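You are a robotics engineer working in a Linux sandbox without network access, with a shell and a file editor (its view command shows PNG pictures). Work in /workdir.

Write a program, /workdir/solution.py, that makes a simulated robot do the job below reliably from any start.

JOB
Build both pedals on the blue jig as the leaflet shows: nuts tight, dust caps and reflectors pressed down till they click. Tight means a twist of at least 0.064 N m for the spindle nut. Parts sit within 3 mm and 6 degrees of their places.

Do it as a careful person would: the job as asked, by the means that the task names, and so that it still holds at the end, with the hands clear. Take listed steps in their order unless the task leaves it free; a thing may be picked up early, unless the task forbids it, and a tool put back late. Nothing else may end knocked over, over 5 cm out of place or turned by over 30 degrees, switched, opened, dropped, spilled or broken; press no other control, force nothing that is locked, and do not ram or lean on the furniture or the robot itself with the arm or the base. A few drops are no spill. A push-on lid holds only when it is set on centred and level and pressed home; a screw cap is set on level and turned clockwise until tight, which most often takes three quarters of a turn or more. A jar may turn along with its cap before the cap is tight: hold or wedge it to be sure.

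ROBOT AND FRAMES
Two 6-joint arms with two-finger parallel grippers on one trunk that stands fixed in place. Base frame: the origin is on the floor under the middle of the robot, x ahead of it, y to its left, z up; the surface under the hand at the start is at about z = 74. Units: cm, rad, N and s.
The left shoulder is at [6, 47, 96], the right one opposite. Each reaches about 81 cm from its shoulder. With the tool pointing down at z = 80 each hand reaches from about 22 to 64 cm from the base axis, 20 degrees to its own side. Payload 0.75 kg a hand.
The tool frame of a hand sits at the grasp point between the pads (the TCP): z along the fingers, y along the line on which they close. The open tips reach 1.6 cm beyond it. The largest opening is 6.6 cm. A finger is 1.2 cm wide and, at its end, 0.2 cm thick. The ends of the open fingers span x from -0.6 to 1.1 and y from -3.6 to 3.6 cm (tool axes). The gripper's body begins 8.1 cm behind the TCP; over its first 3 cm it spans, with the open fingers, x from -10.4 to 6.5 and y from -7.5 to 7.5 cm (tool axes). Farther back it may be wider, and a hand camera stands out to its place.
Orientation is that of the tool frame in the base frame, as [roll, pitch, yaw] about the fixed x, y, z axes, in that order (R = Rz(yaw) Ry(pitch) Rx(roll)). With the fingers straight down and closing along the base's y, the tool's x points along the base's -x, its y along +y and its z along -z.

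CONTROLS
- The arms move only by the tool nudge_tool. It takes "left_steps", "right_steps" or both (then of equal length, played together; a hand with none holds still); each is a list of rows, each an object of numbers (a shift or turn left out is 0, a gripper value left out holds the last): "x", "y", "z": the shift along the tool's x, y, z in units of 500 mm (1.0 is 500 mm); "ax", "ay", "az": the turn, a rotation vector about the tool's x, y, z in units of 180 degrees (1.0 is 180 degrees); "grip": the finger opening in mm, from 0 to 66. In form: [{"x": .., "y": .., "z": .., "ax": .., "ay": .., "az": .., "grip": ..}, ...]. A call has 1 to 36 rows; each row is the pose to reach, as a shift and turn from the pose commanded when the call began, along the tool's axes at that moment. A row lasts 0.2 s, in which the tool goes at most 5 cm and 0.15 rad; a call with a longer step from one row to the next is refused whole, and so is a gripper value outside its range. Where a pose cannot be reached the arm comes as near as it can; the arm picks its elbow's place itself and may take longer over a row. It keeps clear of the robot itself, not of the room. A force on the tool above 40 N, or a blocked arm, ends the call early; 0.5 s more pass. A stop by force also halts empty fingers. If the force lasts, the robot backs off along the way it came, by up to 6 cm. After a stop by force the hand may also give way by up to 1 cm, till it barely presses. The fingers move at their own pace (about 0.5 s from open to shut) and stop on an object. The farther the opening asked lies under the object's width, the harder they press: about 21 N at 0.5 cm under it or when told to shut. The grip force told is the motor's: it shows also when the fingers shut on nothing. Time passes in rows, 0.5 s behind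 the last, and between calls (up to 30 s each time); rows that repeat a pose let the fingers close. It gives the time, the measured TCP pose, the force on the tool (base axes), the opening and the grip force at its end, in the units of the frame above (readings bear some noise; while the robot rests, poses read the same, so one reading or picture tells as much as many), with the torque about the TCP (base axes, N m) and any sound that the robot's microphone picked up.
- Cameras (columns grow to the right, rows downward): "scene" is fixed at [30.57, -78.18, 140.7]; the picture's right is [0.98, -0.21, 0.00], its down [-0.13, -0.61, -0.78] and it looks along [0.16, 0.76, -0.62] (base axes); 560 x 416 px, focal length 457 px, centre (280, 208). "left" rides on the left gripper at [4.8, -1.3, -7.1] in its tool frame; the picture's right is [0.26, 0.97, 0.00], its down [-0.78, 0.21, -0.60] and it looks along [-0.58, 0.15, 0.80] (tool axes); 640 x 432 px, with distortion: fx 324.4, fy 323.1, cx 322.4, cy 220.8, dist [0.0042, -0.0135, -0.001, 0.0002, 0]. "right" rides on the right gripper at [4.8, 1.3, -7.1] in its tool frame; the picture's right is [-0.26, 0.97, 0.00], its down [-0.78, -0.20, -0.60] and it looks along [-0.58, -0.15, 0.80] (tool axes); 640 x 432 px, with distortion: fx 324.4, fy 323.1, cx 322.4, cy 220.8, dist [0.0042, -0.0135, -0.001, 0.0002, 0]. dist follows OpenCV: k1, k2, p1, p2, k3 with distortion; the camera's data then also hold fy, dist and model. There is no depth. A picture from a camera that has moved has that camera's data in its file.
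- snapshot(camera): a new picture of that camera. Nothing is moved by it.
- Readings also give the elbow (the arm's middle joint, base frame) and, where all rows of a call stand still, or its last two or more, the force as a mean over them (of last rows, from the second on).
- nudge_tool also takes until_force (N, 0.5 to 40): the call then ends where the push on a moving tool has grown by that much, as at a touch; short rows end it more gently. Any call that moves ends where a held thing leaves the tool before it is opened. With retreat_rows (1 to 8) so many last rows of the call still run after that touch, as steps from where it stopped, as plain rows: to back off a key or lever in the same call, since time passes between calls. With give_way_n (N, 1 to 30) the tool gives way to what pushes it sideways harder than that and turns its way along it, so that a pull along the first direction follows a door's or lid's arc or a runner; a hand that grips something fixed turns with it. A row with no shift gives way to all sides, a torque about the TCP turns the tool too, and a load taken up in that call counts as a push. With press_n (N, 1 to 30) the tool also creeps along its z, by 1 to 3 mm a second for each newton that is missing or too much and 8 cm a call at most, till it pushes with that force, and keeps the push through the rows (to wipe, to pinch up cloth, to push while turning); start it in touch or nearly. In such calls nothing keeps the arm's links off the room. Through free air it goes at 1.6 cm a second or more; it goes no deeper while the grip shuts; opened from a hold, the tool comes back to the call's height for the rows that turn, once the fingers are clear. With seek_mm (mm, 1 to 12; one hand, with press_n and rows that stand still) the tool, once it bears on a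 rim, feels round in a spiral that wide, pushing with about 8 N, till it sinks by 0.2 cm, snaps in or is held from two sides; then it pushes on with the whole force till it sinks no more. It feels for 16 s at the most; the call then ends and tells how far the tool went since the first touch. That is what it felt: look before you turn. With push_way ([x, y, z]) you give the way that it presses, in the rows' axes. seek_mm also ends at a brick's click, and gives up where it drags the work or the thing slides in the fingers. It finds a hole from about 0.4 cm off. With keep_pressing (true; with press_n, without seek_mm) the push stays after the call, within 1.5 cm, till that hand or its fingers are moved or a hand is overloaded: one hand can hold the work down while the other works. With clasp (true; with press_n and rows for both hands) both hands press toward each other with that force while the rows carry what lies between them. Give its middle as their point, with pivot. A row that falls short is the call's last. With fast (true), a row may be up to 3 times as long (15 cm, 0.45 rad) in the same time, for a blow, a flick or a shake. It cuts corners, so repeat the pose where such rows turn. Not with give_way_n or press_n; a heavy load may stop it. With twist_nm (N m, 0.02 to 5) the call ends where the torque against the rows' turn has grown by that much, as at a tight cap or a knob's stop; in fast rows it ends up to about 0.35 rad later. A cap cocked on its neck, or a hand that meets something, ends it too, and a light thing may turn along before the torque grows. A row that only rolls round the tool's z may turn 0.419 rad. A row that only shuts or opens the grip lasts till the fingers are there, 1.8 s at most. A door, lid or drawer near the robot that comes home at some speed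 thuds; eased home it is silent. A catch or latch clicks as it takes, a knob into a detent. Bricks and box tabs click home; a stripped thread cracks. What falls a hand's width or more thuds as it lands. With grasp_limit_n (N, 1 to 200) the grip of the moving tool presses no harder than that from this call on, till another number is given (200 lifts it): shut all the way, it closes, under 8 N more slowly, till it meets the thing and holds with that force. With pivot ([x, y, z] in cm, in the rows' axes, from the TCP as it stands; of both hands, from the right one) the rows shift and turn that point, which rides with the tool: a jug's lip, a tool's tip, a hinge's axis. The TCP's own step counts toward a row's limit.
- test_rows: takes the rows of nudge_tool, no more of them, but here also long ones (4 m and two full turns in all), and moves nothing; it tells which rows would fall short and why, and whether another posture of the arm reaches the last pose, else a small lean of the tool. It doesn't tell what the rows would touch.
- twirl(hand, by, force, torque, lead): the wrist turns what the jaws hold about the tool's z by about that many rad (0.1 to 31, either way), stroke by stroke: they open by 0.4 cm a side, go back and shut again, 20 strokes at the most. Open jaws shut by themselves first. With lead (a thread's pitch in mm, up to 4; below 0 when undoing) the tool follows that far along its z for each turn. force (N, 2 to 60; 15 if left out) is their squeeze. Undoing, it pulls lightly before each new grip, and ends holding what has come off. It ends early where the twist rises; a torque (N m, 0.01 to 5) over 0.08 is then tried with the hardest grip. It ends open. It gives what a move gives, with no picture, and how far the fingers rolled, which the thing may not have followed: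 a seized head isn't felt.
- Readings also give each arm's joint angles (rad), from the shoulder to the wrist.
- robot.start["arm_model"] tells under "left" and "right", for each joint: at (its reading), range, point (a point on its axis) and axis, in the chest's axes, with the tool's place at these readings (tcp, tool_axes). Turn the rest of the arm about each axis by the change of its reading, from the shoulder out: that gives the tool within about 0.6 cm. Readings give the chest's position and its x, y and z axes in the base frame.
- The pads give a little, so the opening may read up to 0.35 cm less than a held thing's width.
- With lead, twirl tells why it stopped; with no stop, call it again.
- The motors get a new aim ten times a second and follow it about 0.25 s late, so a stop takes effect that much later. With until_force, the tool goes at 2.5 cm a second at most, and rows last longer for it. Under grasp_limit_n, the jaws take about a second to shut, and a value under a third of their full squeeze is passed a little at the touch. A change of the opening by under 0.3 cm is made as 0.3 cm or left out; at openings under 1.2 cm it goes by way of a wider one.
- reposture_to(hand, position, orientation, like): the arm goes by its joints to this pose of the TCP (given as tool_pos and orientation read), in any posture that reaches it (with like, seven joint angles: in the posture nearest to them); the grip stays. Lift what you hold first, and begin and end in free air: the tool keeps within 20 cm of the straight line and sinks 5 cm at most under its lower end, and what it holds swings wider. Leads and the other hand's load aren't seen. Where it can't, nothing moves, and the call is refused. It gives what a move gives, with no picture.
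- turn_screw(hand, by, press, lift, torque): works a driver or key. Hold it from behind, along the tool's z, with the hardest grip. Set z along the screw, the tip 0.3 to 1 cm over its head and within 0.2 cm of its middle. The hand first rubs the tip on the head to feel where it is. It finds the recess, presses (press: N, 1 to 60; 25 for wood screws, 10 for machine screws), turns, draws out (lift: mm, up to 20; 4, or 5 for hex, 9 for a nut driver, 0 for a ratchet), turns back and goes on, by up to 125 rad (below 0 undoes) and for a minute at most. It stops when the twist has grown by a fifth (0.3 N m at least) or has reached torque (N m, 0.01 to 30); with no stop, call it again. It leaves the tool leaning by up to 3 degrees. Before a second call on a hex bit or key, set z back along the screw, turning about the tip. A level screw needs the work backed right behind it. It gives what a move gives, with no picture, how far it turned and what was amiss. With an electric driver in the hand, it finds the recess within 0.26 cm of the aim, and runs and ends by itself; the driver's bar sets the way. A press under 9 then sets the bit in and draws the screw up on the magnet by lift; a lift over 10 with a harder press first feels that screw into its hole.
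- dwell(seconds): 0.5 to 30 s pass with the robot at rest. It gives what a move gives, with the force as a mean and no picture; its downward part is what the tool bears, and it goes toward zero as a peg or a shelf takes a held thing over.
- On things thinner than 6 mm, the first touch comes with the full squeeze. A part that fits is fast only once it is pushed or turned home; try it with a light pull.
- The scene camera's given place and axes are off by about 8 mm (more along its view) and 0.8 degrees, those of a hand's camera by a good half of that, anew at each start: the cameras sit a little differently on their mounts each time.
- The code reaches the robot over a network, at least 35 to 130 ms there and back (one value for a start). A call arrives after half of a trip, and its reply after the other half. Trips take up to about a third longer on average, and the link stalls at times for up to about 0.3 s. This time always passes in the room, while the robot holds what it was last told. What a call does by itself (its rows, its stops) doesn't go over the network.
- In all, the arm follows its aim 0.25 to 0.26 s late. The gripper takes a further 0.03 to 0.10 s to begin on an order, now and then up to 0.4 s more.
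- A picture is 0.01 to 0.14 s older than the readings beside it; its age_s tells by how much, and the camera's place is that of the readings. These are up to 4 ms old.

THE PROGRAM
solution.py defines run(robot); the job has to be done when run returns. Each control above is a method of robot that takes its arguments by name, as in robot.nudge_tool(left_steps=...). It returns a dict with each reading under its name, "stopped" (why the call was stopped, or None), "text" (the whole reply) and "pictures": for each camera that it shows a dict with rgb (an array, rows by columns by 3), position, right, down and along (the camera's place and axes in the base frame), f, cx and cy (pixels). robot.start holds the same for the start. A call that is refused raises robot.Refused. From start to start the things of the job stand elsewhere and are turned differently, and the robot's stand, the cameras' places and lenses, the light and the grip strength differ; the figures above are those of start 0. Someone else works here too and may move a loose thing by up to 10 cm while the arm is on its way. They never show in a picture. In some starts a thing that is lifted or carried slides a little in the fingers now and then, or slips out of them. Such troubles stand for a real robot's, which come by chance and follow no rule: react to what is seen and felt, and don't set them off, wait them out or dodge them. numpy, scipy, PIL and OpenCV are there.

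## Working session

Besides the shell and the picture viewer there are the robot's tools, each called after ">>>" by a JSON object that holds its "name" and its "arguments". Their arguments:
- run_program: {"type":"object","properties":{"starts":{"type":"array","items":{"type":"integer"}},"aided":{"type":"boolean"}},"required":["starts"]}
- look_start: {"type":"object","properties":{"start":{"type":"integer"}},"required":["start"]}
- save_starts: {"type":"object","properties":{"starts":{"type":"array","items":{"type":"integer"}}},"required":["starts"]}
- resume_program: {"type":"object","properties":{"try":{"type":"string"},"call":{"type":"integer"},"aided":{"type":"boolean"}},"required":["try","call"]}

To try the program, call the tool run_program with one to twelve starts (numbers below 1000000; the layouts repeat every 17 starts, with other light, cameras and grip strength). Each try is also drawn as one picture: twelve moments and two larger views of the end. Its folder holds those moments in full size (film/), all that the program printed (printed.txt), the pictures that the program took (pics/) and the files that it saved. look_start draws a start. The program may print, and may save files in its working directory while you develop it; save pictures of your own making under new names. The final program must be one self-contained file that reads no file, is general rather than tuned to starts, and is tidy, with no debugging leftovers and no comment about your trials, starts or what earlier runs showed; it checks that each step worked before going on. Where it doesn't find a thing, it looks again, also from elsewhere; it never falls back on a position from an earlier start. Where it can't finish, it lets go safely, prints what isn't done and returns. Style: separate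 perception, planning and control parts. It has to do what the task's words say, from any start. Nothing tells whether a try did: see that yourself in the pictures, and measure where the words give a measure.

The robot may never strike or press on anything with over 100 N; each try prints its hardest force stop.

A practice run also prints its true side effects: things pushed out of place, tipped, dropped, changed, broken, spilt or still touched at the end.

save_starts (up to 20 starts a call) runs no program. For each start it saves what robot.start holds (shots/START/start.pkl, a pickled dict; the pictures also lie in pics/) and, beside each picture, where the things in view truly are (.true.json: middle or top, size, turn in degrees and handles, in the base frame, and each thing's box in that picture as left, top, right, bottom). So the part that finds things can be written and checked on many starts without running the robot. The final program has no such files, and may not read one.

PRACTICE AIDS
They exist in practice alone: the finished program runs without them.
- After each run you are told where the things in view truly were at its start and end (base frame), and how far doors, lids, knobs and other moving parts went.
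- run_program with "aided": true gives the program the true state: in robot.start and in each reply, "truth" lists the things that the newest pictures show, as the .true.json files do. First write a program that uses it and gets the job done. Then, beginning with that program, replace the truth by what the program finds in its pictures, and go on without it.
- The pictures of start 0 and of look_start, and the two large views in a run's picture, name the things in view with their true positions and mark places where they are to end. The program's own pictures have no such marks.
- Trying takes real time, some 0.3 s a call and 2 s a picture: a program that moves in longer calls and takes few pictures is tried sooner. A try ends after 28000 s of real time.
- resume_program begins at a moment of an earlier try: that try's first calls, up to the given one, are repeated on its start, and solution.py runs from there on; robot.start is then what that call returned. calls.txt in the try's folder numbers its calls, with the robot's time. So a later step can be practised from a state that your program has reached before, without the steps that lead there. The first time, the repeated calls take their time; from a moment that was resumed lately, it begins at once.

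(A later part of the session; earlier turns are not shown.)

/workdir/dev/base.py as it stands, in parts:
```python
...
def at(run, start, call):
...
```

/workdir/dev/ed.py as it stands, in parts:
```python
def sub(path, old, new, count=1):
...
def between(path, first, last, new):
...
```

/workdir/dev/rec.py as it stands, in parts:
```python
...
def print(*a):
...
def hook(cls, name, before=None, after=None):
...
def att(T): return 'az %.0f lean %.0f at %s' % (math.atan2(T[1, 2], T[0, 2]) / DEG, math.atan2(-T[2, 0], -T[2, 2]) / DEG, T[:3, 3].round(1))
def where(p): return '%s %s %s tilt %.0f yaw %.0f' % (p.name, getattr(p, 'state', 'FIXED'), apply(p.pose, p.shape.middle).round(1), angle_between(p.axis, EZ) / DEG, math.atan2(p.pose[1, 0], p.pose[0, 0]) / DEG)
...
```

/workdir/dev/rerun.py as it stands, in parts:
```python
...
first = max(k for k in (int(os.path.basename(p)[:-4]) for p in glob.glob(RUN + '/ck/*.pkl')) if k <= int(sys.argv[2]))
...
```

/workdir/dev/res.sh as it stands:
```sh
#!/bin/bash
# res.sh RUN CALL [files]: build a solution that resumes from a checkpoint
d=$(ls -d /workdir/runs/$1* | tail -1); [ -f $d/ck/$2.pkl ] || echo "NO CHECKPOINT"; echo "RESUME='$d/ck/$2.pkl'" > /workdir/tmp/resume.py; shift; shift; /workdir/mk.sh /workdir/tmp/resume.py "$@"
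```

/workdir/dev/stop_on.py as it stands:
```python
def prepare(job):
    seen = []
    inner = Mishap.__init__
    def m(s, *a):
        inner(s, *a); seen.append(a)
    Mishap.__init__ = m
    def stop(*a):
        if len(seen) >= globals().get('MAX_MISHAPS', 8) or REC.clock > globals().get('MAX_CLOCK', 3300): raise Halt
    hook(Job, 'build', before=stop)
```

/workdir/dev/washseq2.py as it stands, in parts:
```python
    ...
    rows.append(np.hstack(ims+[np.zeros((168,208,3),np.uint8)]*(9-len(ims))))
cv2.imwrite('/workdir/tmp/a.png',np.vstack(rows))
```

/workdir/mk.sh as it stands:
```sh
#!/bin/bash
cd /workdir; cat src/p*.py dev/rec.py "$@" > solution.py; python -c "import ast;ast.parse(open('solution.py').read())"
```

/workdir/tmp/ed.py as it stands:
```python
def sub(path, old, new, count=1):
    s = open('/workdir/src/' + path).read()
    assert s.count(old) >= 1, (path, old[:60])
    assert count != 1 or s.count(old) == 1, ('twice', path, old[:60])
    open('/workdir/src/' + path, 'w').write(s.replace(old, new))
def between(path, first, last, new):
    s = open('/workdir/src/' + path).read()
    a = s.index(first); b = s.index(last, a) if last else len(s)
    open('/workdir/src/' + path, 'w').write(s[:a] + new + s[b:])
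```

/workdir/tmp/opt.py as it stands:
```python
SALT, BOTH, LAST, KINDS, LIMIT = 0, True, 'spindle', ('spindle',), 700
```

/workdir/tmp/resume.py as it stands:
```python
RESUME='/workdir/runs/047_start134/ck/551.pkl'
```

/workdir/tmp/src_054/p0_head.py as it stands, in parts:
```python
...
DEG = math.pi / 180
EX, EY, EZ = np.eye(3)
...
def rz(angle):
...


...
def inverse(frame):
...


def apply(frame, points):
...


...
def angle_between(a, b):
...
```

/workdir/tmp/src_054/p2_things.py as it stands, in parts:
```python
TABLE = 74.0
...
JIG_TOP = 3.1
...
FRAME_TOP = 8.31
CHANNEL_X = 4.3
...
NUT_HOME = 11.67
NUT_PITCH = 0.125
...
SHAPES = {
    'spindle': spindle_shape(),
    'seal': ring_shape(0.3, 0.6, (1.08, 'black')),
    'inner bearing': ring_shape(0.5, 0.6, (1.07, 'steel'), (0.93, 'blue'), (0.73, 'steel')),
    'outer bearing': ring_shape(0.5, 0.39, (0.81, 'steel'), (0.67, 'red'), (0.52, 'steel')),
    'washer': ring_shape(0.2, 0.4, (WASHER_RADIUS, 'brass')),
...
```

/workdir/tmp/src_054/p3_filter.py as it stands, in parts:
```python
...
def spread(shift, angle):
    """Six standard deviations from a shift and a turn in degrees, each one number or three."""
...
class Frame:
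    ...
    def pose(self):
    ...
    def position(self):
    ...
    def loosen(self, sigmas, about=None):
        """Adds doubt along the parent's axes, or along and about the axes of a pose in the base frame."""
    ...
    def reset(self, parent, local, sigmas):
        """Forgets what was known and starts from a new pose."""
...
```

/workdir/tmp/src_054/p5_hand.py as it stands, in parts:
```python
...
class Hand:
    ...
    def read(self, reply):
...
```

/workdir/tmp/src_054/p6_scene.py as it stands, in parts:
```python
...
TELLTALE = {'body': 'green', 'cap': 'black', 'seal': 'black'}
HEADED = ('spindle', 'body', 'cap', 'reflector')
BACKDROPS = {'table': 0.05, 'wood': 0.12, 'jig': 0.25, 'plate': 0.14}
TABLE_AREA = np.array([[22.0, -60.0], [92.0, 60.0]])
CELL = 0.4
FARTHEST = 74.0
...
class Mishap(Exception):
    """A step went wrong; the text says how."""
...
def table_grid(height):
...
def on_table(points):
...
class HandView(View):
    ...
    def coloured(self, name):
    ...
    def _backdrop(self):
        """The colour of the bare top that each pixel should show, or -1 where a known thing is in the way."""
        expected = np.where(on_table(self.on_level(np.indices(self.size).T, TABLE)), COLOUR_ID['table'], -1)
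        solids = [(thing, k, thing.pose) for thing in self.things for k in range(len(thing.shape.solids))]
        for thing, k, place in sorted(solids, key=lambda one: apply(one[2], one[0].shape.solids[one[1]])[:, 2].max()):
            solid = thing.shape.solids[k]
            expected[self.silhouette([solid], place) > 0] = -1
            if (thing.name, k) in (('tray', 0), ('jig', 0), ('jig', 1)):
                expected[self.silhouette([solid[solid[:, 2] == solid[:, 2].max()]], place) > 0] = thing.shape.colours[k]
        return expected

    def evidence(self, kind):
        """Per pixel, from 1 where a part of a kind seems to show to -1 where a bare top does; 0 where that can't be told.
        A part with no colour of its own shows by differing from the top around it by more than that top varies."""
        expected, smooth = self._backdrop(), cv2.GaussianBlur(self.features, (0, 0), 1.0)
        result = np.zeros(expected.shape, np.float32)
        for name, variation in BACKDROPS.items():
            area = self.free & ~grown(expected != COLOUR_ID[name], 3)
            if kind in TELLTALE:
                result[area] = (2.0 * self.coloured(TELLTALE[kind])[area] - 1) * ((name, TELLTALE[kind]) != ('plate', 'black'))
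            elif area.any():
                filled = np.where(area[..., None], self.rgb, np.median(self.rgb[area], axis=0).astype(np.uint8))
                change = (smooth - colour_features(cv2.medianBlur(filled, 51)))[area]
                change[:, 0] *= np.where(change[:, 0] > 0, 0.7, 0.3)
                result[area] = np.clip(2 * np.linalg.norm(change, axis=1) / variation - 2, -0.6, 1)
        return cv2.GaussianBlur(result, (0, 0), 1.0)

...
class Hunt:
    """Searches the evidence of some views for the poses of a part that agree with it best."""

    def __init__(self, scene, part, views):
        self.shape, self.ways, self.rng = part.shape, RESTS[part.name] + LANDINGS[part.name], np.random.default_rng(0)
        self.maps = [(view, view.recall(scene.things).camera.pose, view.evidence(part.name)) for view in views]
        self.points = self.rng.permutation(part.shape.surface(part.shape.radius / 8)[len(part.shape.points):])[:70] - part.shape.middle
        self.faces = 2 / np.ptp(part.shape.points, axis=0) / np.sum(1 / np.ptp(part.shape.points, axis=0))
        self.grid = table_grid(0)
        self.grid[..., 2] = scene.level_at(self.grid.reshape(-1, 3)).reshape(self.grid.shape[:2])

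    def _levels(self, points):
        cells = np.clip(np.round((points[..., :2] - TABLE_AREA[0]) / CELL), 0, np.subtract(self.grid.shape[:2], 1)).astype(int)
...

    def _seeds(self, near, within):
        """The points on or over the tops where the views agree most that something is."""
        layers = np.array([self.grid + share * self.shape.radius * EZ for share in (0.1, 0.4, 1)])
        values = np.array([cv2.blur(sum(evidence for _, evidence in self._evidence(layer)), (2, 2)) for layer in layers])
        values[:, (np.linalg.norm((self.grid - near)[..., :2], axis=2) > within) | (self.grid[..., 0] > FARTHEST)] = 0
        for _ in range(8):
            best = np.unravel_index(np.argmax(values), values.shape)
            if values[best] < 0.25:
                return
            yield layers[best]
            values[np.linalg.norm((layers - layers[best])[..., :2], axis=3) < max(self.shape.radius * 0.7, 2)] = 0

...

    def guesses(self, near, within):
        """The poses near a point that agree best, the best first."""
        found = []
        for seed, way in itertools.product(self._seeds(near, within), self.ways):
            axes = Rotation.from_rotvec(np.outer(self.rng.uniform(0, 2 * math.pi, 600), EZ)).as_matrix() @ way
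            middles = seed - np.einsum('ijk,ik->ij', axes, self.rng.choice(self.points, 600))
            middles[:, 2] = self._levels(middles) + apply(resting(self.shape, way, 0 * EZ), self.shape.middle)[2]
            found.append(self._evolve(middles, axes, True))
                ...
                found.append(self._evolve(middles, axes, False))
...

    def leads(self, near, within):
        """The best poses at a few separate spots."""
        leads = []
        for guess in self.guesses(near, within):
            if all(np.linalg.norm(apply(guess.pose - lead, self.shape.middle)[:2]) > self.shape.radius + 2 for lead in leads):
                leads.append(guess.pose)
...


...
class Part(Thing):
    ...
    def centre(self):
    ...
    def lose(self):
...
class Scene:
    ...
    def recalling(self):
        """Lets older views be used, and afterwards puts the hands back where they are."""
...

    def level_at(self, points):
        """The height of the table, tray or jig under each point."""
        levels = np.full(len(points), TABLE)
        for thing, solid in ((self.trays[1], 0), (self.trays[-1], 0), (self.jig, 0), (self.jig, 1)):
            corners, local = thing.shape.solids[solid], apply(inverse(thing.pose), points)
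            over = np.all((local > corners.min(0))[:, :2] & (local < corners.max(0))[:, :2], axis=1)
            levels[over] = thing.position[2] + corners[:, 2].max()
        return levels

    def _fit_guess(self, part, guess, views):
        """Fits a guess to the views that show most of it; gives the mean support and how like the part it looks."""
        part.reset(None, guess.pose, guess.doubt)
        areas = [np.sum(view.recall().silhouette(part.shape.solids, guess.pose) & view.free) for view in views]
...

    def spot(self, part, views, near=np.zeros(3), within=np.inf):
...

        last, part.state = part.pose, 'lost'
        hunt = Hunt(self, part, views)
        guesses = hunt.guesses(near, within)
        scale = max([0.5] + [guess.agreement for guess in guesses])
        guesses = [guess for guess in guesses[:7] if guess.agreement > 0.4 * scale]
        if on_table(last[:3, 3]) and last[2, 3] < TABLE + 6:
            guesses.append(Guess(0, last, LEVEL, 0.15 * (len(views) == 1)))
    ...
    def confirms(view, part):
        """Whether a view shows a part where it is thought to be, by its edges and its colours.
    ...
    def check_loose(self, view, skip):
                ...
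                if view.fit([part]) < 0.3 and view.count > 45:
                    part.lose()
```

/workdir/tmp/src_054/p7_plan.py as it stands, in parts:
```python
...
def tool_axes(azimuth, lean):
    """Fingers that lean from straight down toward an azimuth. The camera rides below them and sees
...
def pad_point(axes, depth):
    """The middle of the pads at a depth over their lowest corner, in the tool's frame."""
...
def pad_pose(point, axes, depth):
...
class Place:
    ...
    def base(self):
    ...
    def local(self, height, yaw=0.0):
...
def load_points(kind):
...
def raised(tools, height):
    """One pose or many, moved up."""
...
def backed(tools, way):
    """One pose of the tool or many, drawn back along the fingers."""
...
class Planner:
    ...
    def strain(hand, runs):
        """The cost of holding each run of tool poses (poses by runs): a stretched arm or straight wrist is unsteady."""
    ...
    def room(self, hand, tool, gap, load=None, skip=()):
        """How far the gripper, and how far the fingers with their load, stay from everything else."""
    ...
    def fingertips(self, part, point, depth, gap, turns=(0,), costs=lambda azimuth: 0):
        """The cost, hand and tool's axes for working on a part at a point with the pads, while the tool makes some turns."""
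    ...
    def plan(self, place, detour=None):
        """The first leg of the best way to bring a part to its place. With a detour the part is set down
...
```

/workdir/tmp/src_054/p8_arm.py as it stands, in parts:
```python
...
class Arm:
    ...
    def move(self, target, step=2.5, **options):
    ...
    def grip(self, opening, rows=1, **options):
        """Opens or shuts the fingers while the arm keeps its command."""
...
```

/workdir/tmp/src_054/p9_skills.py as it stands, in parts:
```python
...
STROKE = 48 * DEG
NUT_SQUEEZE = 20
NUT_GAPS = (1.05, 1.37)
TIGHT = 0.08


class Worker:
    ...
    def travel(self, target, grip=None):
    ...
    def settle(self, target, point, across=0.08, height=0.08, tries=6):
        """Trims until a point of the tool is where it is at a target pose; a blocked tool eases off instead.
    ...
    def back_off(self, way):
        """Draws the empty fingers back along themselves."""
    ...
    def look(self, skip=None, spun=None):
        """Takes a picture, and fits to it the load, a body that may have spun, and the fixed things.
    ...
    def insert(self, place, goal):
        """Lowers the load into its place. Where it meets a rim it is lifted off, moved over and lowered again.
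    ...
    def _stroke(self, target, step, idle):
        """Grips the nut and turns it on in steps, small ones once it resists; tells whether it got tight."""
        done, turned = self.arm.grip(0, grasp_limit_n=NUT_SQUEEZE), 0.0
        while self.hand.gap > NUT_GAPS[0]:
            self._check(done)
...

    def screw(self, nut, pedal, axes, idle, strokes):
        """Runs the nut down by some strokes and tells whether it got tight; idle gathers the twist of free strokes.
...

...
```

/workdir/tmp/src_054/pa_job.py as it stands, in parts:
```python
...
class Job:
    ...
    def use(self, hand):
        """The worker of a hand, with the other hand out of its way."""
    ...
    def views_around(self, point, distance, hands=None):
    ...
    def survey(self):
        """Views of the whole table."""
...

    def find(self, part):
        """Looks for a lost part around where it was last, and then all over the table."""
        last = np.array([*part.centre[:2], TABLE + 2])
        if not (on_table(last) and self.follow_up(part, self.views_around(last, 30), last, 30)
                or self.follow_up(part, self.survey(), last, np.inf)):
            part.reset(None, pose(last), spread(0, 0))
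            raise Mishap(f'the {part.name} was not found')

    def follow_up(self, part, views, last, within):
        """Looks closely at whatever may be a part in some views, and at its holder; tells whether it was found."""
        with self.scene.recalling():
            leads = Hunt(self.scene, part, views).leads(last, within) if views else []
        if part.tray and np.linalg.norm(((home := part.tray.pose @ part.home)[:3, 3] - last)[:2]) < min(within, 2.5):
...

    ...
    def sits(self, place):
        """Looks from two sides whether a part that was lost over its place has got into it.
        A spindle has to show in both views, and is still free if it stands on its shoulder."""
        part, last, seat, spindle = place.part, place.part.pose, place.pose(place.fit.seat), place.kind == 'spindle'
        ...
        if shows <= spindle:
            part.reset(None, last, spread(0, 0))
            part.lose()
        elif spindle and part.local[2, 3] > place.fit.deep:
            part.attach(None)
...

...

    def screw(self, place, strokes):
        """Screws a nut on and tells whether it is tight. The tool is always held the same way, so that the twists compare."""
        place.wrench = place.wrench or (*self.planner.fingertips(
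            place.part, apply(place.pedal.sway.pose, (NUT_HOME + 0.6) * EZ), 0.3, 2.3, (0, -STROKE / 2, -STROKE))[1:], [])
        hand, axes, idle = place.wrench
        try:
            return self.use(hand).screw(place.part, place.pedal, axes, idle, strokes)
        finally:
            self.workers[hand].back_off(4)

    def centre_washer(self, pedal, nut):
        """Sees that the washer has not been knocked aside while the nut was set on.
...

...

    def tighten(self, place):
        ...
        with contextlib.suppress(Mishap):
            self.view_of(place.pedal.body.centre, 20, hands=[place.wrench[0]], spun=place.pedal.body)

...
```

```bash
cd /workdir; cat tmp/t11.py | head -n 20; cat > tmp/t22.py <<'EOF'
exec(open('/workdir/dev/base.py').read())
job = at('054', 183, 375); pl = job.planner
part = [p for p in job.scene.parts if p.name == 'body' and p.state != 'built'][0]
print(where(part), job.scene.leaflet.pose)
part.state = 'free'
pts = apply(part.pose, load_points('body'))
for hand in job.scene.hands:
    d = np.linalg.norm((pts - hand.shoulder)[:, :2], axis=1); near = pts[np.argmin(d)]
    spot = near + 0.15 * (part.centre - near); spot[2] = pts[np.linalg.norm((pts - spot)[:, :2], axis=1) < 1.4, 2].max()
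    print(hand.name, near, spot, d.min())
    opts = [(a, l, r) for a in range(-110, 111, 10) for l in (-60, -44, 20, 44, 52, 60, 66) for r in (0, 45, -45, 90, -90)]
    tools = np.array([pad_pose(spot, tool_axes(a * DEG, l * DEG) @ rz(r * DEG), 0.02) for a, l, r in opts])
    costs = pl.strain(hand, [tools, raised(tools, 3)])
    for k in np.argsort(costs)[:10]: print(opts[k], round(costs[k], 1), np.round(pl.room(hand, tools[k], 0, skip=[part]), 2))
EOF
OMP_NUM_THREADS=1 python tmp/t22.py
```

```text
exec(open('/workdir/dev/base.py').read())
job = at('053', 7, 462); sc, pl = job.scene, job.planner
w = [w for w in job.workers.values() if w.load][0]; part = w.load; hand = w.hand
place = [p for p in job.places if p.part is part][0]; leg = pl.plan(place)
T = place.pose(place.fit.entry + 1.6, place.yaw_of(leg.target)) @ inverse(part.local)
path = pl.route(hand, T, hand.gap, part); print([min(np.round(pl.room(hand, hand.tool_at(q), hand.gap, part), 1)).item() for q in path])
job = at('053', 7, 305); sc, pl = job.scene, job.planner
for k in range(6):
    s = job.next_sight(); t = time.time(); h, T = pl.vantage(np.array([60.7, -4.3, 74.2]), 14 + 1.5 * 3.2, s); cam = T @ h.mount
    print(s, h.name, att(T), np.round(pl.room(h, T, 6.6), 1), 'dist %.0f' % np.linalg.norm(cam[:3, 3] - [60.7, -4.3, 74.2]), cam[:3, 2], '%.1f s' % (time.time() - t))
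job = at('051', 166, 9999); sc, pl = job.scene, job.planner
for place in job.places:
    if place.kind in SNAPS:
        part = place.part; s = 1.8 * EX - EZ - 1.3 * place.outward; t = time.time(); h, T = pl.vantage(part.top - EZ, 13, s); cam = T @ h.mount
        print(place, h.name, att(T), np.round(pl.room(h, T, 6.6), 1), 'dist %.0f' % np.linalg.norm(cam[:3, 3] - part.top + EZ), unit(s), cam[:3, 2], '%.1f s' % (time.time() - t))
for pedal in sc.pedals.values():
    h, T = pl.vantage(pedal.body.centre, 20); cam = T @ h.mount; print(h.name, att(T), np.round(pl.room(h, T, 6.6), 1), 'dist %.0f' % np.linalg.norm(cam[:3, 3] - pedal.body.centre), cam[:3, 2])
for hand, (x, y) in itertools.product(sc.hands, job.LOOKOUTS):
    p = np.array([x, y * hand.side, TABLE]); t = time.time(); h, T = pl.vantage(p, 32, -EZ, [hand]); cam = T @ h.mount; print(h.name, att(T), 'dist %.0f' % np.linalg.norm(cam[:3, 3] - p), cam[:3, 2], '%.1f s' % (time.time() - t))
body lost [71.5  0.1 75.2] tilt 91 yaw 105 [[ 1.   -0.02 -0.   77.04]
 [ 0.02  1.   -0.    0.36]
 [ 0.    0.    1.   74.  ]
 [ 0.    0.    0.    1.  ]]
left [67.45  3.98 74.23] [68.05  3.41 76.23] 75.01599733102697
(-110, -60, 0) inf [-1.25  2.69]
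(-110, -60, 45) inf [-0.09  2.58]
(-110, -60, -45) inf [-0.62  2.58]
(-110, -60, 90) inf [-0.17  2.55]
(-110, -60, -90) inf [0.25 2.55]
(-110, -44, 0) inf [1.55 2.69]
(-110, -44, 45) inf [-0.15  2.61]
(-110, -44, -45) inf [1.86 2.61]
(-110, -44, 90) inf [-0.13  2.57]
(-110, -44, -90) inf [2.51 2.57]
right [68.91 -4.67 74.27] [69.29 -3.95 76.25] 75.84565428445241
(-110, -60, 0) inf [-1.23  2.71]
(-110, -60, 45) inf [-0.1  2.6]
(-110, -60, -45) inf [-0.14  2.6 ]
(-110, -60, 90) inf [-0.14  2.57]
(-110, -60, -90) inf [0.5  2.57]
(-110, -44, 0) inf [1.41 2.71]
(-110, -44, 45) inf [-0.17  2.63]
(-110, -44, -45) inf [1.36 2.63]
(-110, -44, 90) inf [-0.17  2.59]
(-110, -44, -90) inf [2.24 2.59]
```

```bash
cd /workdir; for d in runs/0{44,47,49,50,51,54}_start*; do s=${d##*start}; awk -v d=$(basename $d) -v L=$((s % 17)) '/== (BUILD|FORW)/{b=($0 ~ /body/)} b&&/ plan /{p=$0} b&&/ PICK /{if (p !~ /pt \[0\. 0\. 8\.\]/) print L, d, p}' $d/log.txt; done | sed 's/  */ /g' | sort -n | cut -c1-190
```

```text
3 044_start122 #357 plan 9.3 left final pt [0. 0. 8.65] skew 0 way 0 az -60 lean 54 at [63.4 2.2 84. ] -> az 1 lean 54 at [53.7 3.3 88.3]
3 047_start139 #290 plan 9.5 left final pt [0. 0. 8.65] skew 0 way 0 az -60 lean 54 at [63.1 2.2 84. ] -> az 1 lean 54 at [53.3 3.3 88.3]
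3 050_start156 #301 plan 10.0 left final pt [0. 0. 8.65] skew 0 way 0 az -60 lean 54 at [63. 2.3 84. ] -> az 1 lean 54 at [53.2 3.5 88.3]
3 051_start173 #357 plan 9.2 left final pt [0. 0. 8.65] skew 0 way 0 az -60 lean 54 at [62.8 2.1 84. ] -> az 1 lean 54 at [53.2 3.2 88.3]
4 044_start123 #299 plan 7.1 left final pt [2.6 0. 7.9] skew 0 way 0 az -59 lean 54 at [66.2 6.8 82.6] -> az -90 lean 54 at [54.2 10.6 86.9]
4 047_start140 #305 plan 7.2 left final pt [2.6 0. 7.9] skew 0 way 0 az -60 lean 54 at [66.4 6.4 82.6] -> az -90 lean 54 at [54.3 10.4 86.9]
4 050_start157 #298 plan 7.2 left final pt [2.6 0. 7.9] skew 0 way 0 az -59 lean 54 at [66.3 6.4 82.6] -> az -90 lean 54 at [54.3 10.4 86.9]
4 051_start174 #306 plan 6.9 left final pt [2.6 0. 7.9] skew 0 way 0 az -59 lean 54 at [66.4 6.7 82.6] -> az -90 lean 54 at [54.3 10.7 86.9]
5 044_start124 #358 plan 6.0 right final pt [0. 0. 8.65] skew 0 way 0 az 90 lean -38 at [ 38.8 -48.5 75.5] -> az -0 lean 54 at [53.9 -5.9 88.3]
5 047_start141 #390 plan 6.1 right final pt [0. 0. 8.65] skew 0 way 0 az 91 lean -38 at [ 38.7 -48.5 75.6] -> az -0 lean 54 at [53.5 -5.7 88.3]
5 050_start158 #316 plan 36.4 left REST pt [0. 0. 0.2] skew 0 way 0 az 58 lean 36 at [68.4 40. 78.2] -> az -100 lean 49 at [48.8 55.8 76.3]
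5 050_start158 #341 plan 6.3 left final pt [0. 0. 8.65] skew 0 way 0 az 80 lean -38 at [47.1 45.5 75.7] -> az -0 lean 54 at [53.6 7.6 88.2]
5 050_start158 #381 plan 6.1 right final pt [0. 0. 8.65] skew 0 way 0 az 91 lean -38 at [ 38.4 -48.5 75.6] -> az -1 lean 54 at [53.4 -6. 88.4]
5 051_start175 #436 plan 6.1 right final pt [0. 0. 8.65] skew 0 way 0 az 91 lean -38 at [ 38.3 -48.6 75.6] -> az -0 lean 54 at [53.3 -6.1 88.4]
5 051_start175 #469 plan 6.1 right final pt [0. 0. 8.65] skew 0 way 0 az 89 lean -38 at [ 37.9 -46.5 75.7] -> az -1 lean 54 at [53.2 -6.2 88.4]
7 051_start177 #341 plan 33.2 left REST pt [0. 0. 0.2] skew 0 way 0 az 49 lean 21 at [57.7 46.7 76.5] -> az 100 lean 21 at [49.7 44.8 76.5]
7 051_start177 #368 plan 6.0 left final pt [0. 0. 8.65] skew 0 way 0 az -79 lean -38 at [47.7 54.8 75.6] -> az -0 lean 54 at [53.5 7.6 88.4]
8 044_start127 #310 plan 6.7 left final pt [0. 0. 8.65] skew 0 way 0 az -94 lean -38 at [46.7 43.3 75.6] -> az -20 lean 54 at [52.9 -2. 88.3]
8 050_start161 #326 plan 6.7 left final pt [0. 0. 8.65] skew 0 way 0 az -92 lean -37 at [45.7 43.9 75.7] -> az -20 lean 54 at [52.7 -1.8 88.3]
9 044_start128 #276 plan 5.3 left final pt [0. 0. 8.65] skew 0 way 0 az -14 lean 40 at [70.3 24. 84.1] -> az -10 lean 40 at [53.3 8. 88.5]
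9 049_start145 #336 plan 5.2 left final pt [0. 0. 8.65] skew 0 way 0 az -14 lean 40 at [70.4 23.5 84.2] -> az -10 lean 40 at [53.3 7.7 88.5]
9 050_start162 #489 plan 5.3 left final pt [0. 0. 8.65] skew 0 way 0 az -14 lean 40 at [70.3 23.4 84.2] -> az -10 lean 40 at [53.3 7.5 88.4]
9 054_start179 #309 plan 5.3 left final pt [0. 0. 8.65] skew 0 way 0 az -14 lean 40 at [70.4 23.7 84.2] -> az -10 lean 40 at [53.3 7.9 88.5]
10 044_start129 #328 plan 8.7 left final pt [0. 0. 8.65] skew 0 way 0 az -46 lean -37 at [47.5 15.9 77.5] -> az -10 lean 54 at [53.6 3. 88.3]
10 044_start129 #36 plan 34.7 right REST pt [0. 0. 8.65] skew 0 way 0 az 71 lean 42 at [50.5 8.5 75.1] -> az 120 lean -68 at [33.9 0.1 83.2]
10 044_start129 #51 plan 23.8 left REST pt [0. 0. 8.65] skew 0 way 0 az -73 lean -22 at [49.1 18.5 79.7] -> az 60 lean 47 at [47.7 47.5 84.1]
10 049_start146 #338 plan 5.9 left final pt [0. 0. 8.65] skew 0 way 0 az -85 lean -25 at [49.2 17.5 79. ] -> az -10 lean 47 at [53.7 2.8 88.4]
10 050_start163 #313 plan 5.8 left final pt [0. 0. 8.65] skew 0 way 0 az -83 lean -25 at [49.2 17.7 79. ] -> az -10 lean 47 at [53.8 3.1 88.4]
10 054_start180 #284 plan 5.8 left final pt [0. 0. 8.65] skew 0 way 0 az -85 lean -25 at [49.3 17.7 79. ] -> az -10 lean 47 at [53.9 3. 88.5]
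11 049_start147 #358 plan 10.9 left final pt [0. 0. 5.7] skew 0 way 0 az 30 lean 34 at [32. 10. 76.3] -> az -0 lean -58 at [53. 12.5 84.5]
11 049_start147 #394 plan 6.8 left final pt [0. 0. 8.65] skew 0 way 0 az -66 lean -38 at [40.8 21.8 75.6] -> az -0 lean 54 at [53.4 12.5 88.4]
12 044_start131 #292 plan 6.2 left final pt [0. 0. 8.65] skew 0 way 0 az -41 lean 47 at [66.6 9.5 84.1] -> az -10 lean 47 at [53.5 7.7 88.5]
12 049_start148 #306 plan 6.2 left final pt [0. 0. 8.65] skew 0 way 0 az -41 lean 47 at [66.4 9.6 84.1] -> az -10 lean 47 at [53.4 7.7 88.5]
12 050_start165 #303 plan 6.2 left final pt [0. 0. 8.65] skew 0 way 0 az -40 lean 47 at [66.5 9.7 84.1] -> az -10 lean 47 at [53.4 7.8 88.5]
12 054_start182 #299 plan 6.2 left final pt [0. 0. 8.65] skew 0 way 0 az -41 lean 47 at [66.5 9.6 84.1] -> az -10 lean 47 at [53.5 7.7 88.3]
13 047_start132 #323 plan 12.7 right final pt [0. 0. 8.65] skew 0 way 0 az 46 lean 61 at [68.2 -4.3 83.9] -> az 10 lean 61 at [52.9 -5.9 88.3]
13 049_start149 #360 plan 12.9 right final pt [0. 0. 8.65] skew 0 way 0 az 46 lean 61 at [68.3 -4.6 83.9] -> az 10 lean 61 at [53. -6.2 88.3]
13 051_start166 #330 plan 12.9 right final pt [0. 0. 8.65] skew 0 way 0 az 46 lean 61 at [68.2 -4.6 83.9] -> az 10 lean 61 at [53. -6.2 88.2]
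13 054_start183 #337 plan 13.2 right final pt [0. 0. 8.65] skew 0 way 0 az 46 lean 61 at [68.3 -4.4 83.9] -> az 10 lean 61 at [53. -6.1 88.2]
14 047_start133 #317 plan 5.6 right final pt [-2.6 0. 7.9] skew 0 way 0 az 38 lean 33 at [58.5 -6.9 82.8] -> az 81 lean 33 at [ 53.6 -12.8 87.1]
14 049_start150 #381 plan 5.5 right final pt [-2.6 0. 7.9] skew 0 way 0 az 38 lean 33 at [58.5 -7.1 82.8] -> az 80 lean 33 at [ 53.6 -13. 87.2]
14 051_start167 #321 plan 5.8 right final pt [-2.6 0. 7.9] skew 10 way 0 az 48 lean 32 at [58.6 -6.9 82.8] -> az 80 lean 33 at [ 53.2 -12.7 87.1]
14 054_start184 #329 plan 5.8 right final pt [-2.6 0. 7.9] skew 0 way 0 az 38 lean 33 at [58.5 -6.9 82.8] -> az 80 lean 33 at [ 53.6 -12.9 87.1]
15 047_start134 #303 plan 6.9 left final pt [0. 0. 8.65] skew 0 way 0 az 36 lean 44 at [33.7 30. 75.9] -> az -10 lean -47 at [53.2 7.6 87.9]
15 047_start134 #349 plan 5.1 right final pt [0. 0. 8.65] skew 0 way 0 az 30 lean 40 at [ 69.2 -29.2 84.2] -> az 29 lean 40 at [53.6 -6.3 88.5]
15 049_start151 #282 plan 7.0 left final pt [0. 0. 8.65] skew 0 way 0 az 36 lean 45 at [33.5 30.3 75.9] -> az -10 lean -47 at [53.1 8. 87.9]
15 049_start151 #323 plan 5.1 right final pt [0. 0. 8.65] skew 0 way 0 az 30 lean 40 at [ 69.4 -28.7 84.2] -> az 30 lean 40 at [53.7 -5.9 88.4]
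15 051_start168 #279 plan 7.0 left final pt [0. 0. 8.65] skew 0 way 0 az 36 lean 44 at [33.6 30.2 75.9] -> az -10 lean -47 at [53.3 7.8 87.9]
15 051_start168 #297 plan 8.4 left final pt [0. 0. 8.65] skew 0 way 0 az 10 lean 37 at [34.5 31.7 76. ] -> az -0 lean -54 at [53.2 7.7 87.8]
15 051_start168 #416 plan 5.1 right final pt [0. 0. 8.65] skew 0 way 0 az 30 lean 40 at [ 69.3 -28.9 84.2] -> az 30 lean 40 at [53.6 -6.1 88.5]
15 054_start185 #270 plan 6.9 left final pt [0. 0. 8.65] skew 0 way 0 az 36 lean 45 at [33.7 30. 75.9] -> az -10 lean -47 at [53.2 7.6 88. ]
15 054_start185 #307 plan 5.1 right final pt [0. 0. 8.65] skew 0 way 0 az 30 lean 40 at [ 69.2 -29.1 84.2] -> az 29 lean 40 at [53.6 -6.3 88.5]
16 054_start186 #434 plan 6.3 right final pt [0. 0. 8.65] skew 0 way 0 az 66 lean -38 at [ 59.8 -57.1 75.6] -> az -0 lean 54 at [53.2 -5.9 88.4]
```

```bash
cd /workdir/dev; python - <<'EOF'
from ed import *
# --- screwing
sub('p9_skills', """NUT_GAPS = (1.05, 1.37)
TIGHT = 0.08

""", """ON_NUT = (1.05, 1.55)
ON_FLATS = 1.37
TIGHT = 0.08


class Wrench:
    \"\"\"How a hand turns a nut. It is always held the same way, so that the twists of its strokes compare;
    those of the free ones are kept. Lift is how much higher than planned it has learned to grip.\"\"\"

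    def __init__(self, hand, axes):
        self.hand, self.axes, self.idle, self.lift = hand, axes, [], 0.0

""")
sub('p9_skills', "while self.hand.gap > NUT_GAPS[0]:", "while ON_NUT[0] < self.hand.gap < ON_NUT[1]:")
between('p9_skills', "    def screw(self, nut, pedal, axes, idle, strokes):", None, '''    def screw(self, nut, pedal, wrench, strokes):
        """Runs the nut down by some strokes and tells whether it got tight. Fingers that have slid off the nut
        draw back before they open, and grip lower if that goes on. They grip higher while their gap is that of
        the washer, and don't turn at all at a wider one, since that would squeeze the washer out."""
        def target(turned):
            middle = max(nut.local[2, 3] + 0.3, NUT_HOME + 0.5) + wrench.lift
            return pad_pose(apply(pedal.sway.pose, middle * EZ), rz(-turned) @ wrench.axes, 0.4)

        wide, missed = 0, 0
        for stroke in range(strokes):
            if stroke == 0 or missed:
                self.travel(backed(target(0), 4), 2.3)
                self.look(spun=pedal.body)
                self.move(backed(target(0), 1.5), 1.2)
            if stroke % 4 == 0 or missed:
                nut.loosen(spread([0, 0, 0.03 + 0.1 * missed], [0, 0, 15]))
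                view = self.look(spun=pedal.body)
                if missed > 2 and not self.scene.confirms(view, nut):
                    nut.lose()
                    raise Mishap('the nut has come off')
            self.move(target(0), 2.9)
            self.settle(target(0), pad_point(wrench.axes, 0.4), 0.15, 0.1, 4)
            near = nut.local[2, 3] < NUT_HOME + 0.14
            try:
                tight, gap = self._stroke(target, STROKE / 4 if near else STROKE, wrench.idle), self.hand.gap
            finally:
                if self.hand.gap < ON_NUT[0]:
                    self.back_off(3)
                self.arm.grip(2.3)
            if tight:
                return True
            wide, missed = (wide + 1) * (gap > ON_FLATS), (missed + 1) * (gap < ON_NUT[0])
            wrench.lift = np.clip(wrench.lift + 0.05 * (wide > 3) + 0.08 * (gap > ON_NUT[1]) - 0.06 * (missed > 1), -0.3, 0.2)
            if gap > ON_NUT[1]:
                raise Mishap('the fingers have gripped under the nut')
            if not missed:
                closing = (inverse(pedal.sway.pose) @ self.hand.tool.pose)[:2, 1]
                nut.local = pose(max(nut.local[2, 3] - NUT_PITCH / 6, NUT_HOME) * EZ, rz(math.atan2(*closing[::-1])))
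        return False
''')
between('pa_job', "    def screw(self, place, strokes):", "    def centre_washer(", '''    def screw(self, place, strokes):
        """Screws a nut on by some strokes and tells whether it is tight."""
        place.wrench = place.wrench or Wrench(*self.planner.fingertips(
            place.part, apply(place.pedal.sway.pose, (NUT_HOME + 0.6) * EZ), 0.3, 2.3, (0, -STROKE / 2, -STROKE))[1:])
        worker = self.use(place.wrench.hand)
        try:
            return worker.screw(place.part, place.pedal, place.wrench, strokes)
        finally:
            worker.back_off(4)

''')
sub('pa_job', "hands=[place.wrench[0]]", "hands=[place.wrench.hand]")
EOF
cat ed.py; cd ..; grep -n "def centre_washer" -B16 -A3 src/pa_job.py; grep -n "NUT_GAPS\|wrench" src/*.py dev/dry.py | cut -c1-140
```

```text
def sub(path, old, new, count=1):
    s = open('/workdir/src/' + path.removesuffix('.py') + '.py').read()
    assert s.count(old) >= 1, (path, old[:60])
    assert count != 1 or s.count(old) == 1, ('twice', path, old[:60])
    open('/workdir/src/' + path.removesuffix('.py') + '.py', 'w').write(s.replace(old, new))
def between(path, first, last, new):
    s = open('/workdir/src/' + path.removesuffix('.py') + '.py').read()
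    a = s.index(first); b = s.index(last, a) if last else len(s)
    open('/workdir/src/' + path.removesuffix('.py') + '.py', 'w').write(s[:a] + new + s[b:])
256-            by = by / math.ceil(abs(by) / (65 * DEG)) + way * short[way]
257-            hand, end, axes = self.planner.sweep(pedal.body, by)
258-            self.use(hand).sweep(pedal.body, by, end, axes)
259-            short[way] = np.clip(way * wrap(before + by - pedal.yaw), -4 * DEG, 10 * DEG)
260-        raise Mishap('the body does not turn as it should')
261-
262-    def screw(self, place, strokes):
263-        """Screws a nut on by some strokes and tells whether it is tight."""
264-        place.wrench = place.wrench or Wrench(*self.planner.fingertips(
265-            place.part, apply(place.pedal.sway.pose, (NUT_HOME + 0.6) * EZ), 0.3, 2.3, (0, -STROKE / 2, -STROKE))[1:])
266-        worker = self.use(place.wrench.hand)
267-        try:
268-            return worker.screw(place.part, place.pedal, place.wrench, strokes)
269-        finally:
270-            worker.back_off(4)
271-
272:    def centre_washer(self, pedal, nut):
273-        """Sees that the washer has not been knocked aside while the nut was set on.
274-        The finger on the side where it sticks out goes a little lower than the other."""
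275-        def washer_offset():
src/p7_plan.py:96:        self.clicked, self.wrench, self.done = False, None, False
src/p9_skills.py:456:    def screw(self, nut, pedal, wrench, strokes):
src/p9_skills.py:461:            middle = max(nut.local[2, 3] + 0.3, NUT_HOME + 0.5) + wrench.lift
src/p9_skills.py:462:            return pad_pose(apply(pedal.sway.pose, middle * EZ), rz(-turned) @ wrench.axes, 0.4)
src/p9_skills.py:477:            self.settle(target(0), pad_point(wrench.axes, 0.4), 0.15, 0.1, 4)
src/p9_skills.py:480:                tight, gap = self._stroke(target, STROKE / 4 if near else STROKE, wrench.idle), self.hand.gap
src/p9_skills.py:488:            wrench.lift = np.clip(wrench.lift + 0.05 * (wide > 3) + 0.08 * (gap > ON_NUT[1]) - 0.06 * (missed > 1), -0.
src/pa_job.py:122:        if place.wrench:
src/pa_job.py:264:        place.wrench = place.wrench or Wrench(*self.planner.fingertips(
src/pa_job.py:266:        worker = self.use(place.wrench.hand)
src/pa_job.py:268:            return worker.screw(place.part, place.pedal, place.wrench, strokes)
src/pa_job.py:289:        if not place.wrench:
src/pa_job.py:295:            self.view_of(place.pedal.body.centre, 20, hands=[place.wrench.hand], spun=place.pedal.body)
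dev/dry.py:45:Place.wrench = None
```

```bash
cd /workdir/dev; python - <<'EOF'
from ed import *
sub('p6_scene', "BACKDROPS = {'table': 0.05, 'wood': 0.12, 'jig': 0.25, 'plate': 0.14}\n",
 "BACKDROPS = {'table': 0.05, 'wood': 0.12, 'jig': 0.25, 'plate': 0.14, 'green': 0.2}\nTOPS = {'tray': (0,), 'jig': (0, 1), 'body': (6, 15)}\n")
sub('p6_scene', "if (thing.name, k) in (('tray', 0), ('jig', 0), ('jig', 1)):", "if k in TOPS.get(thing.name, ()):")
sub('p6_scene', """                result[area] = (2.0 * self.coloured(TELLTALE[kind])[area] - 1) * ((name, TELLTALE[kind]) != ('plate', 'black'))
""", """                stands_out = name != TELLTALE[kind] and (name, TELLTALE[kind]) != ('plate', 'black')
                result[area] = (2.0 * self.coloured(TELLTALE[kind])[area] - 1) * stands_out
""")
sub('p6_scene', '''    """Searches the evidence of some views for the poses of a part that agree with it best."""

    def __init__(self, scene, part, views):
''', '''    """Searches the evidence of some views for the poses of a part, within some way of a point, that agree with it best."""

    def __init__(self, scene, part, views, near, within):
''')
sub('p6_scene', """        self.grid = table_grid(0)
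        self.grid[..., 2] = scene.level_at(self.grid.reshape(-1, 3)).reshape(self.grid.shape[:2])
""", """        self.grid = table_grid(max(near[2], TABLE))
        self.grid[..., 2] = scene.level_at(self.grid.reshape(-1, 3)).reshape(self.grid.shape[:2])
        self.beyond = (np.linalg.norm((self.grid - near)[..., :2], axis=2) > within) | (self.grid[..., 0] > FARTHEST)
""")
sub('p6_scene', "    def _seeds(self, near, within):", "    def _seeds(self):")
sub('p6_scene', "values[:, (np.linalg.norm((self.grid - near)[..., :2], axis=2) > within) | (self.grid[..., 0] > FARTHEST)] = 0", "values[:, self.beyond] = 0")
sub('p6_scene', '''    def guesses(self, near, within):
        """The poses near a point that agree best, the best first."""''', '''    def guesses(self):
        """The poses that agree best, the best first."""''')
sub('p6_scene', "self._seeds(near, within)", "self._seeds()")
sub('p6_scene', "    def leads(self, near, within):", "    def leads(self):")
sub('p6_scene', "for guess in self.guesses(near, within):", "for guess in self.guesses():")
sub('p6_scene', """        hunt = Hunt(self, part, views)
        guesses = hunt.guesses(near, within)
""", """        hunt = Hunt(self, part, views, near, within)
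        guesses = hunt.guesses()
""")
sub('p6_scene', "if on_table(last[:3, 3]) and last[2, 3] < TABLE + 6:", "if on_table(last[:3, 3]) and last[2, 3] < self.level_at(last[None, :3, 3])[0] + 5:")
between('p6_scene', "    def level_at(self, points):", "    def _fit_guess", '''    def level_at(self, points):
        """The height of the table, tray, jig or pedal's top on which a part at each point would lie."""
        levels = np.full(len(points), TABLE)
        for thing in (*self.trays.values(), self.jig, *(pedal.body for pedal in self.pedals.values() if pedal.body)):
            local = apply(inverse(thing.pose), points)
            for corners in (thing.shape.solids[k] for k in TOPS[thing.name]):
                low, high = corners.min(0), corners.max(0)
                over = np.all((local > low)[:, :2] & (local < high)[:, :2], axis=1) & (local[:, 2] > high[2] - JIG_TOP - 0.5)
                levels[over] = thing.position[2] + high[2]
        return levels

''')
sub('pa_job', "Hunt(self.scene, part, views).leads(last, within)", "Hunt(self.scene, part, views, last, within).leads()")
sub('pa_job', '''        """Looks from two sides whether a part that was lost over its place has got into it.
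        A spindle''', '''        """Looks from two sides whether a part that was lost over its place has got into it, or lies on top of the body.
        A spindle''')
sub('pa_job', """            part.reset(None, last, spread(0, 0))
            part.lose()
        elif spindle""", """            part.lose()
            top = apply(place.pedal.sway.pose, NUT_HOME * EZ)
            if not (place.pedal.body and self.follow_up(part, views, top, CHANNEL_X + 1)):
                part.reset(None, last, spread(0, 0))
        elif spindle""")
EOF
cd ..; grep -n "Hunt(\|\.leads(\|\.guesses(" dev/*.py | cut -c1-140; python - <<'EOF'
import sys; sys.path.insert(0, '/workdir/dev')
exec(open('/workdir/dev/base.py').read())
b = SHAPES['body']
for k in (6, 15): print(b.solids[k].min(0), b.solids[k].max(0), b.colours[k])
EOF
sed -n 30,60p dev/rerun.py; cat src/p4_view.py | sed -n 1,60p
```

```text
[-4.   -0.99  7.48] [-1.03  0.99  8.31] 6
[ 1.03 -0.99  7.48] [4.   0.99 8.31] 6
instrument(); P = builtins.print
exec(EXTRA)
try: job.work()
except Halt: pass
# ======================================================================================
# Perception: fitting the models to a picture
# ======================================================================================

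class Outline:
    """Points along the edges that a thing should show, with the colour step expected across each."""

    def __init__(self, thing, points, normals, steps, creases):
        self.thing, self.points, self.normals, self.steps, self.creases = thing, points, normals, steps, creases
        self.targets = self.strengths = self.residuals = np.zeros(len(points))

    def support(self):
        """The share of the outline that the picture bears out."""
        weights = np.where(self.creases, 0.3, 1.0)
        found = np.minimum(2 * self.strengths, 1) * (np.abs(self.residuals) < 1.5)
        return float(weights @ found / (weights.sum() + 3))


class View:
    """One picture, the frame of the camera that took it and the things that may show in it."""

    def __init__(self, picture, camera, things):
        self.rgb, self.camera, self.things, self.belief = picture['rgb'], camera, things, camera.belief
        self.focal = np.array([picture['f'], picture.get('fy', picture['f'])])
        self.centre = np.array([picture['cx'], picture['cy']])
        self.dist = np.array(picture.get('dist', np.zeros(5)), float)
        self.size = np.array(self.rgb.shape[1::-1])
        self.features = colour_features(self.rgb)
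        self.count = 0

    def _distort(self, flat):
        k1, k2, p1, p2, k3 = self.dist
        x, y = flat[..., 0], flat[..., 1]
        r2 = np.minimum(x * x + y * y, 2.5)
        tangent = np.stack([2 * p1 * x * y + p2 * (r2 + 2 * x * x), p1 * (r2 + 2 * y * y) + 2 * p2 * x * y], -1)
        return flat * (1 + r2 * (k1 + r2 * (k2 + r2 * k3)))[..., None] + tangent

    def project(self, local):
        """Pixels of points given in the camera's frame."""
        return self._distort(local[..., :2] / np.maximum(local[..., 2:], 0.5)) * self.focal + self.centre

    def rays(self, pixels):
        """Unit rays in the camera's frame through pixels."""
        seen = flat = (pixels - self.centre) / self.focal
        for _ in range(2):
            flat = flat + seen - self._distort(flat)
        return unit(np.concatenate([flat, np.ones_like(flat[..., :1])], -1))

    def pixels(self, points):
        """Pixels of points given in the base frame."""
        return self.project(apply(inverse(self.camera.pose), points))

    def inside(self, pixels, margin=3):
        return np.all((pixels > margin) & (pixels < self.size - 1 - margin), axis=-1)

    def on_level(self, pixels, height):
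        """Where the rays through pixels meet a level plane."""
        camera = self.camera.pose
        rays = self.rays(np.asarray(pixels, float)) @ camera[:3, :3].T
        return camera[:3, 3] + rays * ((height - camera[2, 3]) / np.minimum(rays[..., 2:], -1e-3))
```

```bash
cd /workdir/dev; python - <<'EOF'
from ed import *
sub('p6_scene', "self.level_at(last[None, :3, 3])[0] + 5:", "self.level_at(last[None, :3, 3])[0] + 6:")
sub('pa_job', "has got into it, or lies on top of the body.\n", "has got into it.\n")
sub('pa_job', """            part.lose()
            top = apply(place.pedal.sway.pose, NUT_HOME * EZ)
            if not (place.pedal.body and self.follow_up(part, views, top, CHANNEL_X + 1)):
                part.reset(None, last, spread(0, 0))
        elif spindle""", """            part.reset(None, last, spread(0, 0))
            part.lose()
        elif spindle""")
between('pa_job', "    def find(self, part):", "    def follow_up", '''    def find(self, part):
        """Looks for a lost part on the pedal over which it was last, on the table around there, and then all over the table."""
        last = np.array([*part.centre[:2], TABLE + 2])
        tops = [apply(pedal.body.pose, FRAME_TOP * EZ) for pedal in self.scene.pedals.values() if pedal.body]
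        areas = [(top, 16, 5) for top in tops if np.linalg.norm(part.centre - top) < 6] + [(last, 30, 30)] * int(on_table(last))
        if not (any(self.follow_up(part, self.views_around(point, distance), point, within) for point, distance, within in areas)
                or self.follow_up(part, self.survey(), last, np.inf)):
            part.reset(None, pose(last), spread(0, 0))
            raise Mishap(f'the {part.name} was not found')

''')
EOF
cd ..; cat > tmp/x1.py <<'EOF'
def go(r, j, place):
    if r: return
    part = place.part; top = apply(place.pedal.body.pose, FRAME_TOP * EZ)
    views = VIEWS[-2:]
    with j.scene.recalling():
        t = time.time(); h = Hunt(j.scene, part, views, top, 5); gs = h.guesses(); P('time', time.time() - t)
        for g in gs[:8]: P(round(g.agreement, 2), apply(g.pose, part.shape.middle), round(angle_between(g.pose[:3, 2], EZ) / DEG))
        cv2.imwrite('/workdir/tmp/a.png', np.hstack([np.vstack([v.rgb[..., ::-1], np.repeat(((e + 1) * 127).astype(np.uint8)[..., None], 3, 2)]) for v, c, e in h.maps]))
        lead = h.leads()[0]; part.reset(None, lead, spread(0, 0)); part.state = 'free'
        P(j.scene.spot(part, views, part.centre, part.shape.radius + 3), where(part))
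    leg = j.planner.plan(place); P(leg.cost, leg.hand.name, leg.final, leg.grasp.point, att(part.pose @ leg.grasp.tool))
    raise Halt
VIEWS = []
hook(Scene, 'view', after=lambda r, *a: VIEWS.append(r))
hook(Job, 'sits', after=go)
EOF
OMP_NUM_THREADS=1 python dev/rerun.py 054_start189 583 600 tmp/x1.py -src; tail -n 5 tmp/re/log.txt
```

```text
time 0.7812252044677734
1.18 [53.81 -4.17 86.3 ] 0
1.14 [58.73 -4.61 74.43] 137
1.13 [58.78 -4.53 74.5 ] 47
1.1 [53.88 -4.21 86.45] 17
1.01 [53.67 -4.21 86.87] 28
0.99 [59.7  -5.36 74.11] 0
0.75 [53.89 -4.03 86.98] 90
0.64 [57.74 -4.49 75.31] 90
True washer free [53.6 -4.2 86.7] tilt 16 yaw 72
3.5458616688450313 right True [0.  0.  0.1] az 68 lean -32 at [53.4 -4.6 87.6]
#589   look right jig 0.79/594 tray 0.94/72 tray 0.96/89
#589 confirms False washer ['washe 0.65/36'] presence 0.04
#589 confirms False washer ['washe 0.62/38'] presence 0.03
#589 leads [array([53.9, -4.1, 86.2]), array([58.4, -4.5, 74.8])]
#589 spot True washer free [53.6 -4.2 86.7] tilt 16 yaw 72 [(586, 'washe 0.85/78'), (589, 'washe 0.78/57')]
```

View /workdir/tmp/a.png

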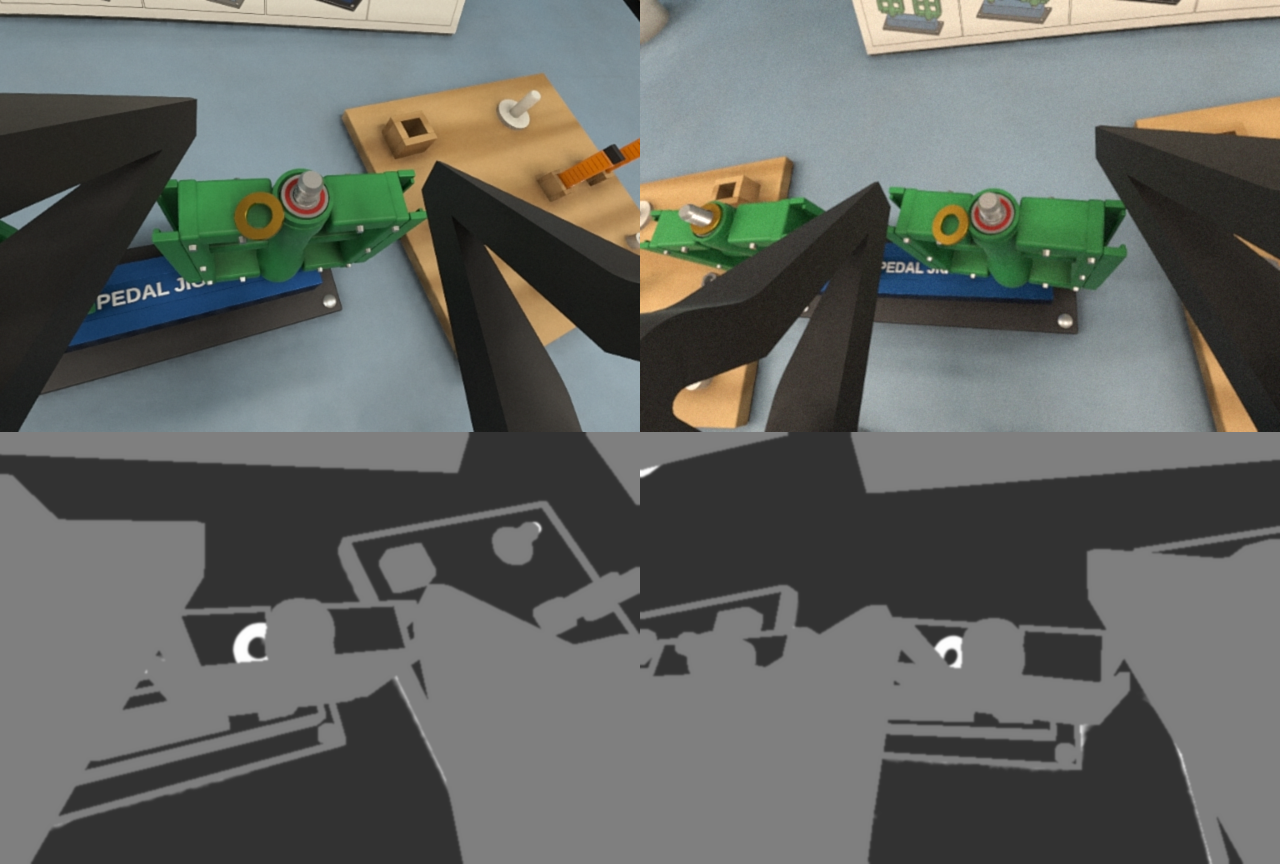

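```bash
cd /workdir; echo "MAX_MISHAPS=400; MAX_CLOCK=1250" > tmp/opt.py; dev/res.sh 054_start189 583 tmp/opt.py dev/stop_on.py; python -c "import ast; ast.parse(open('solution.py').read())"
```

```text
(no output)
```

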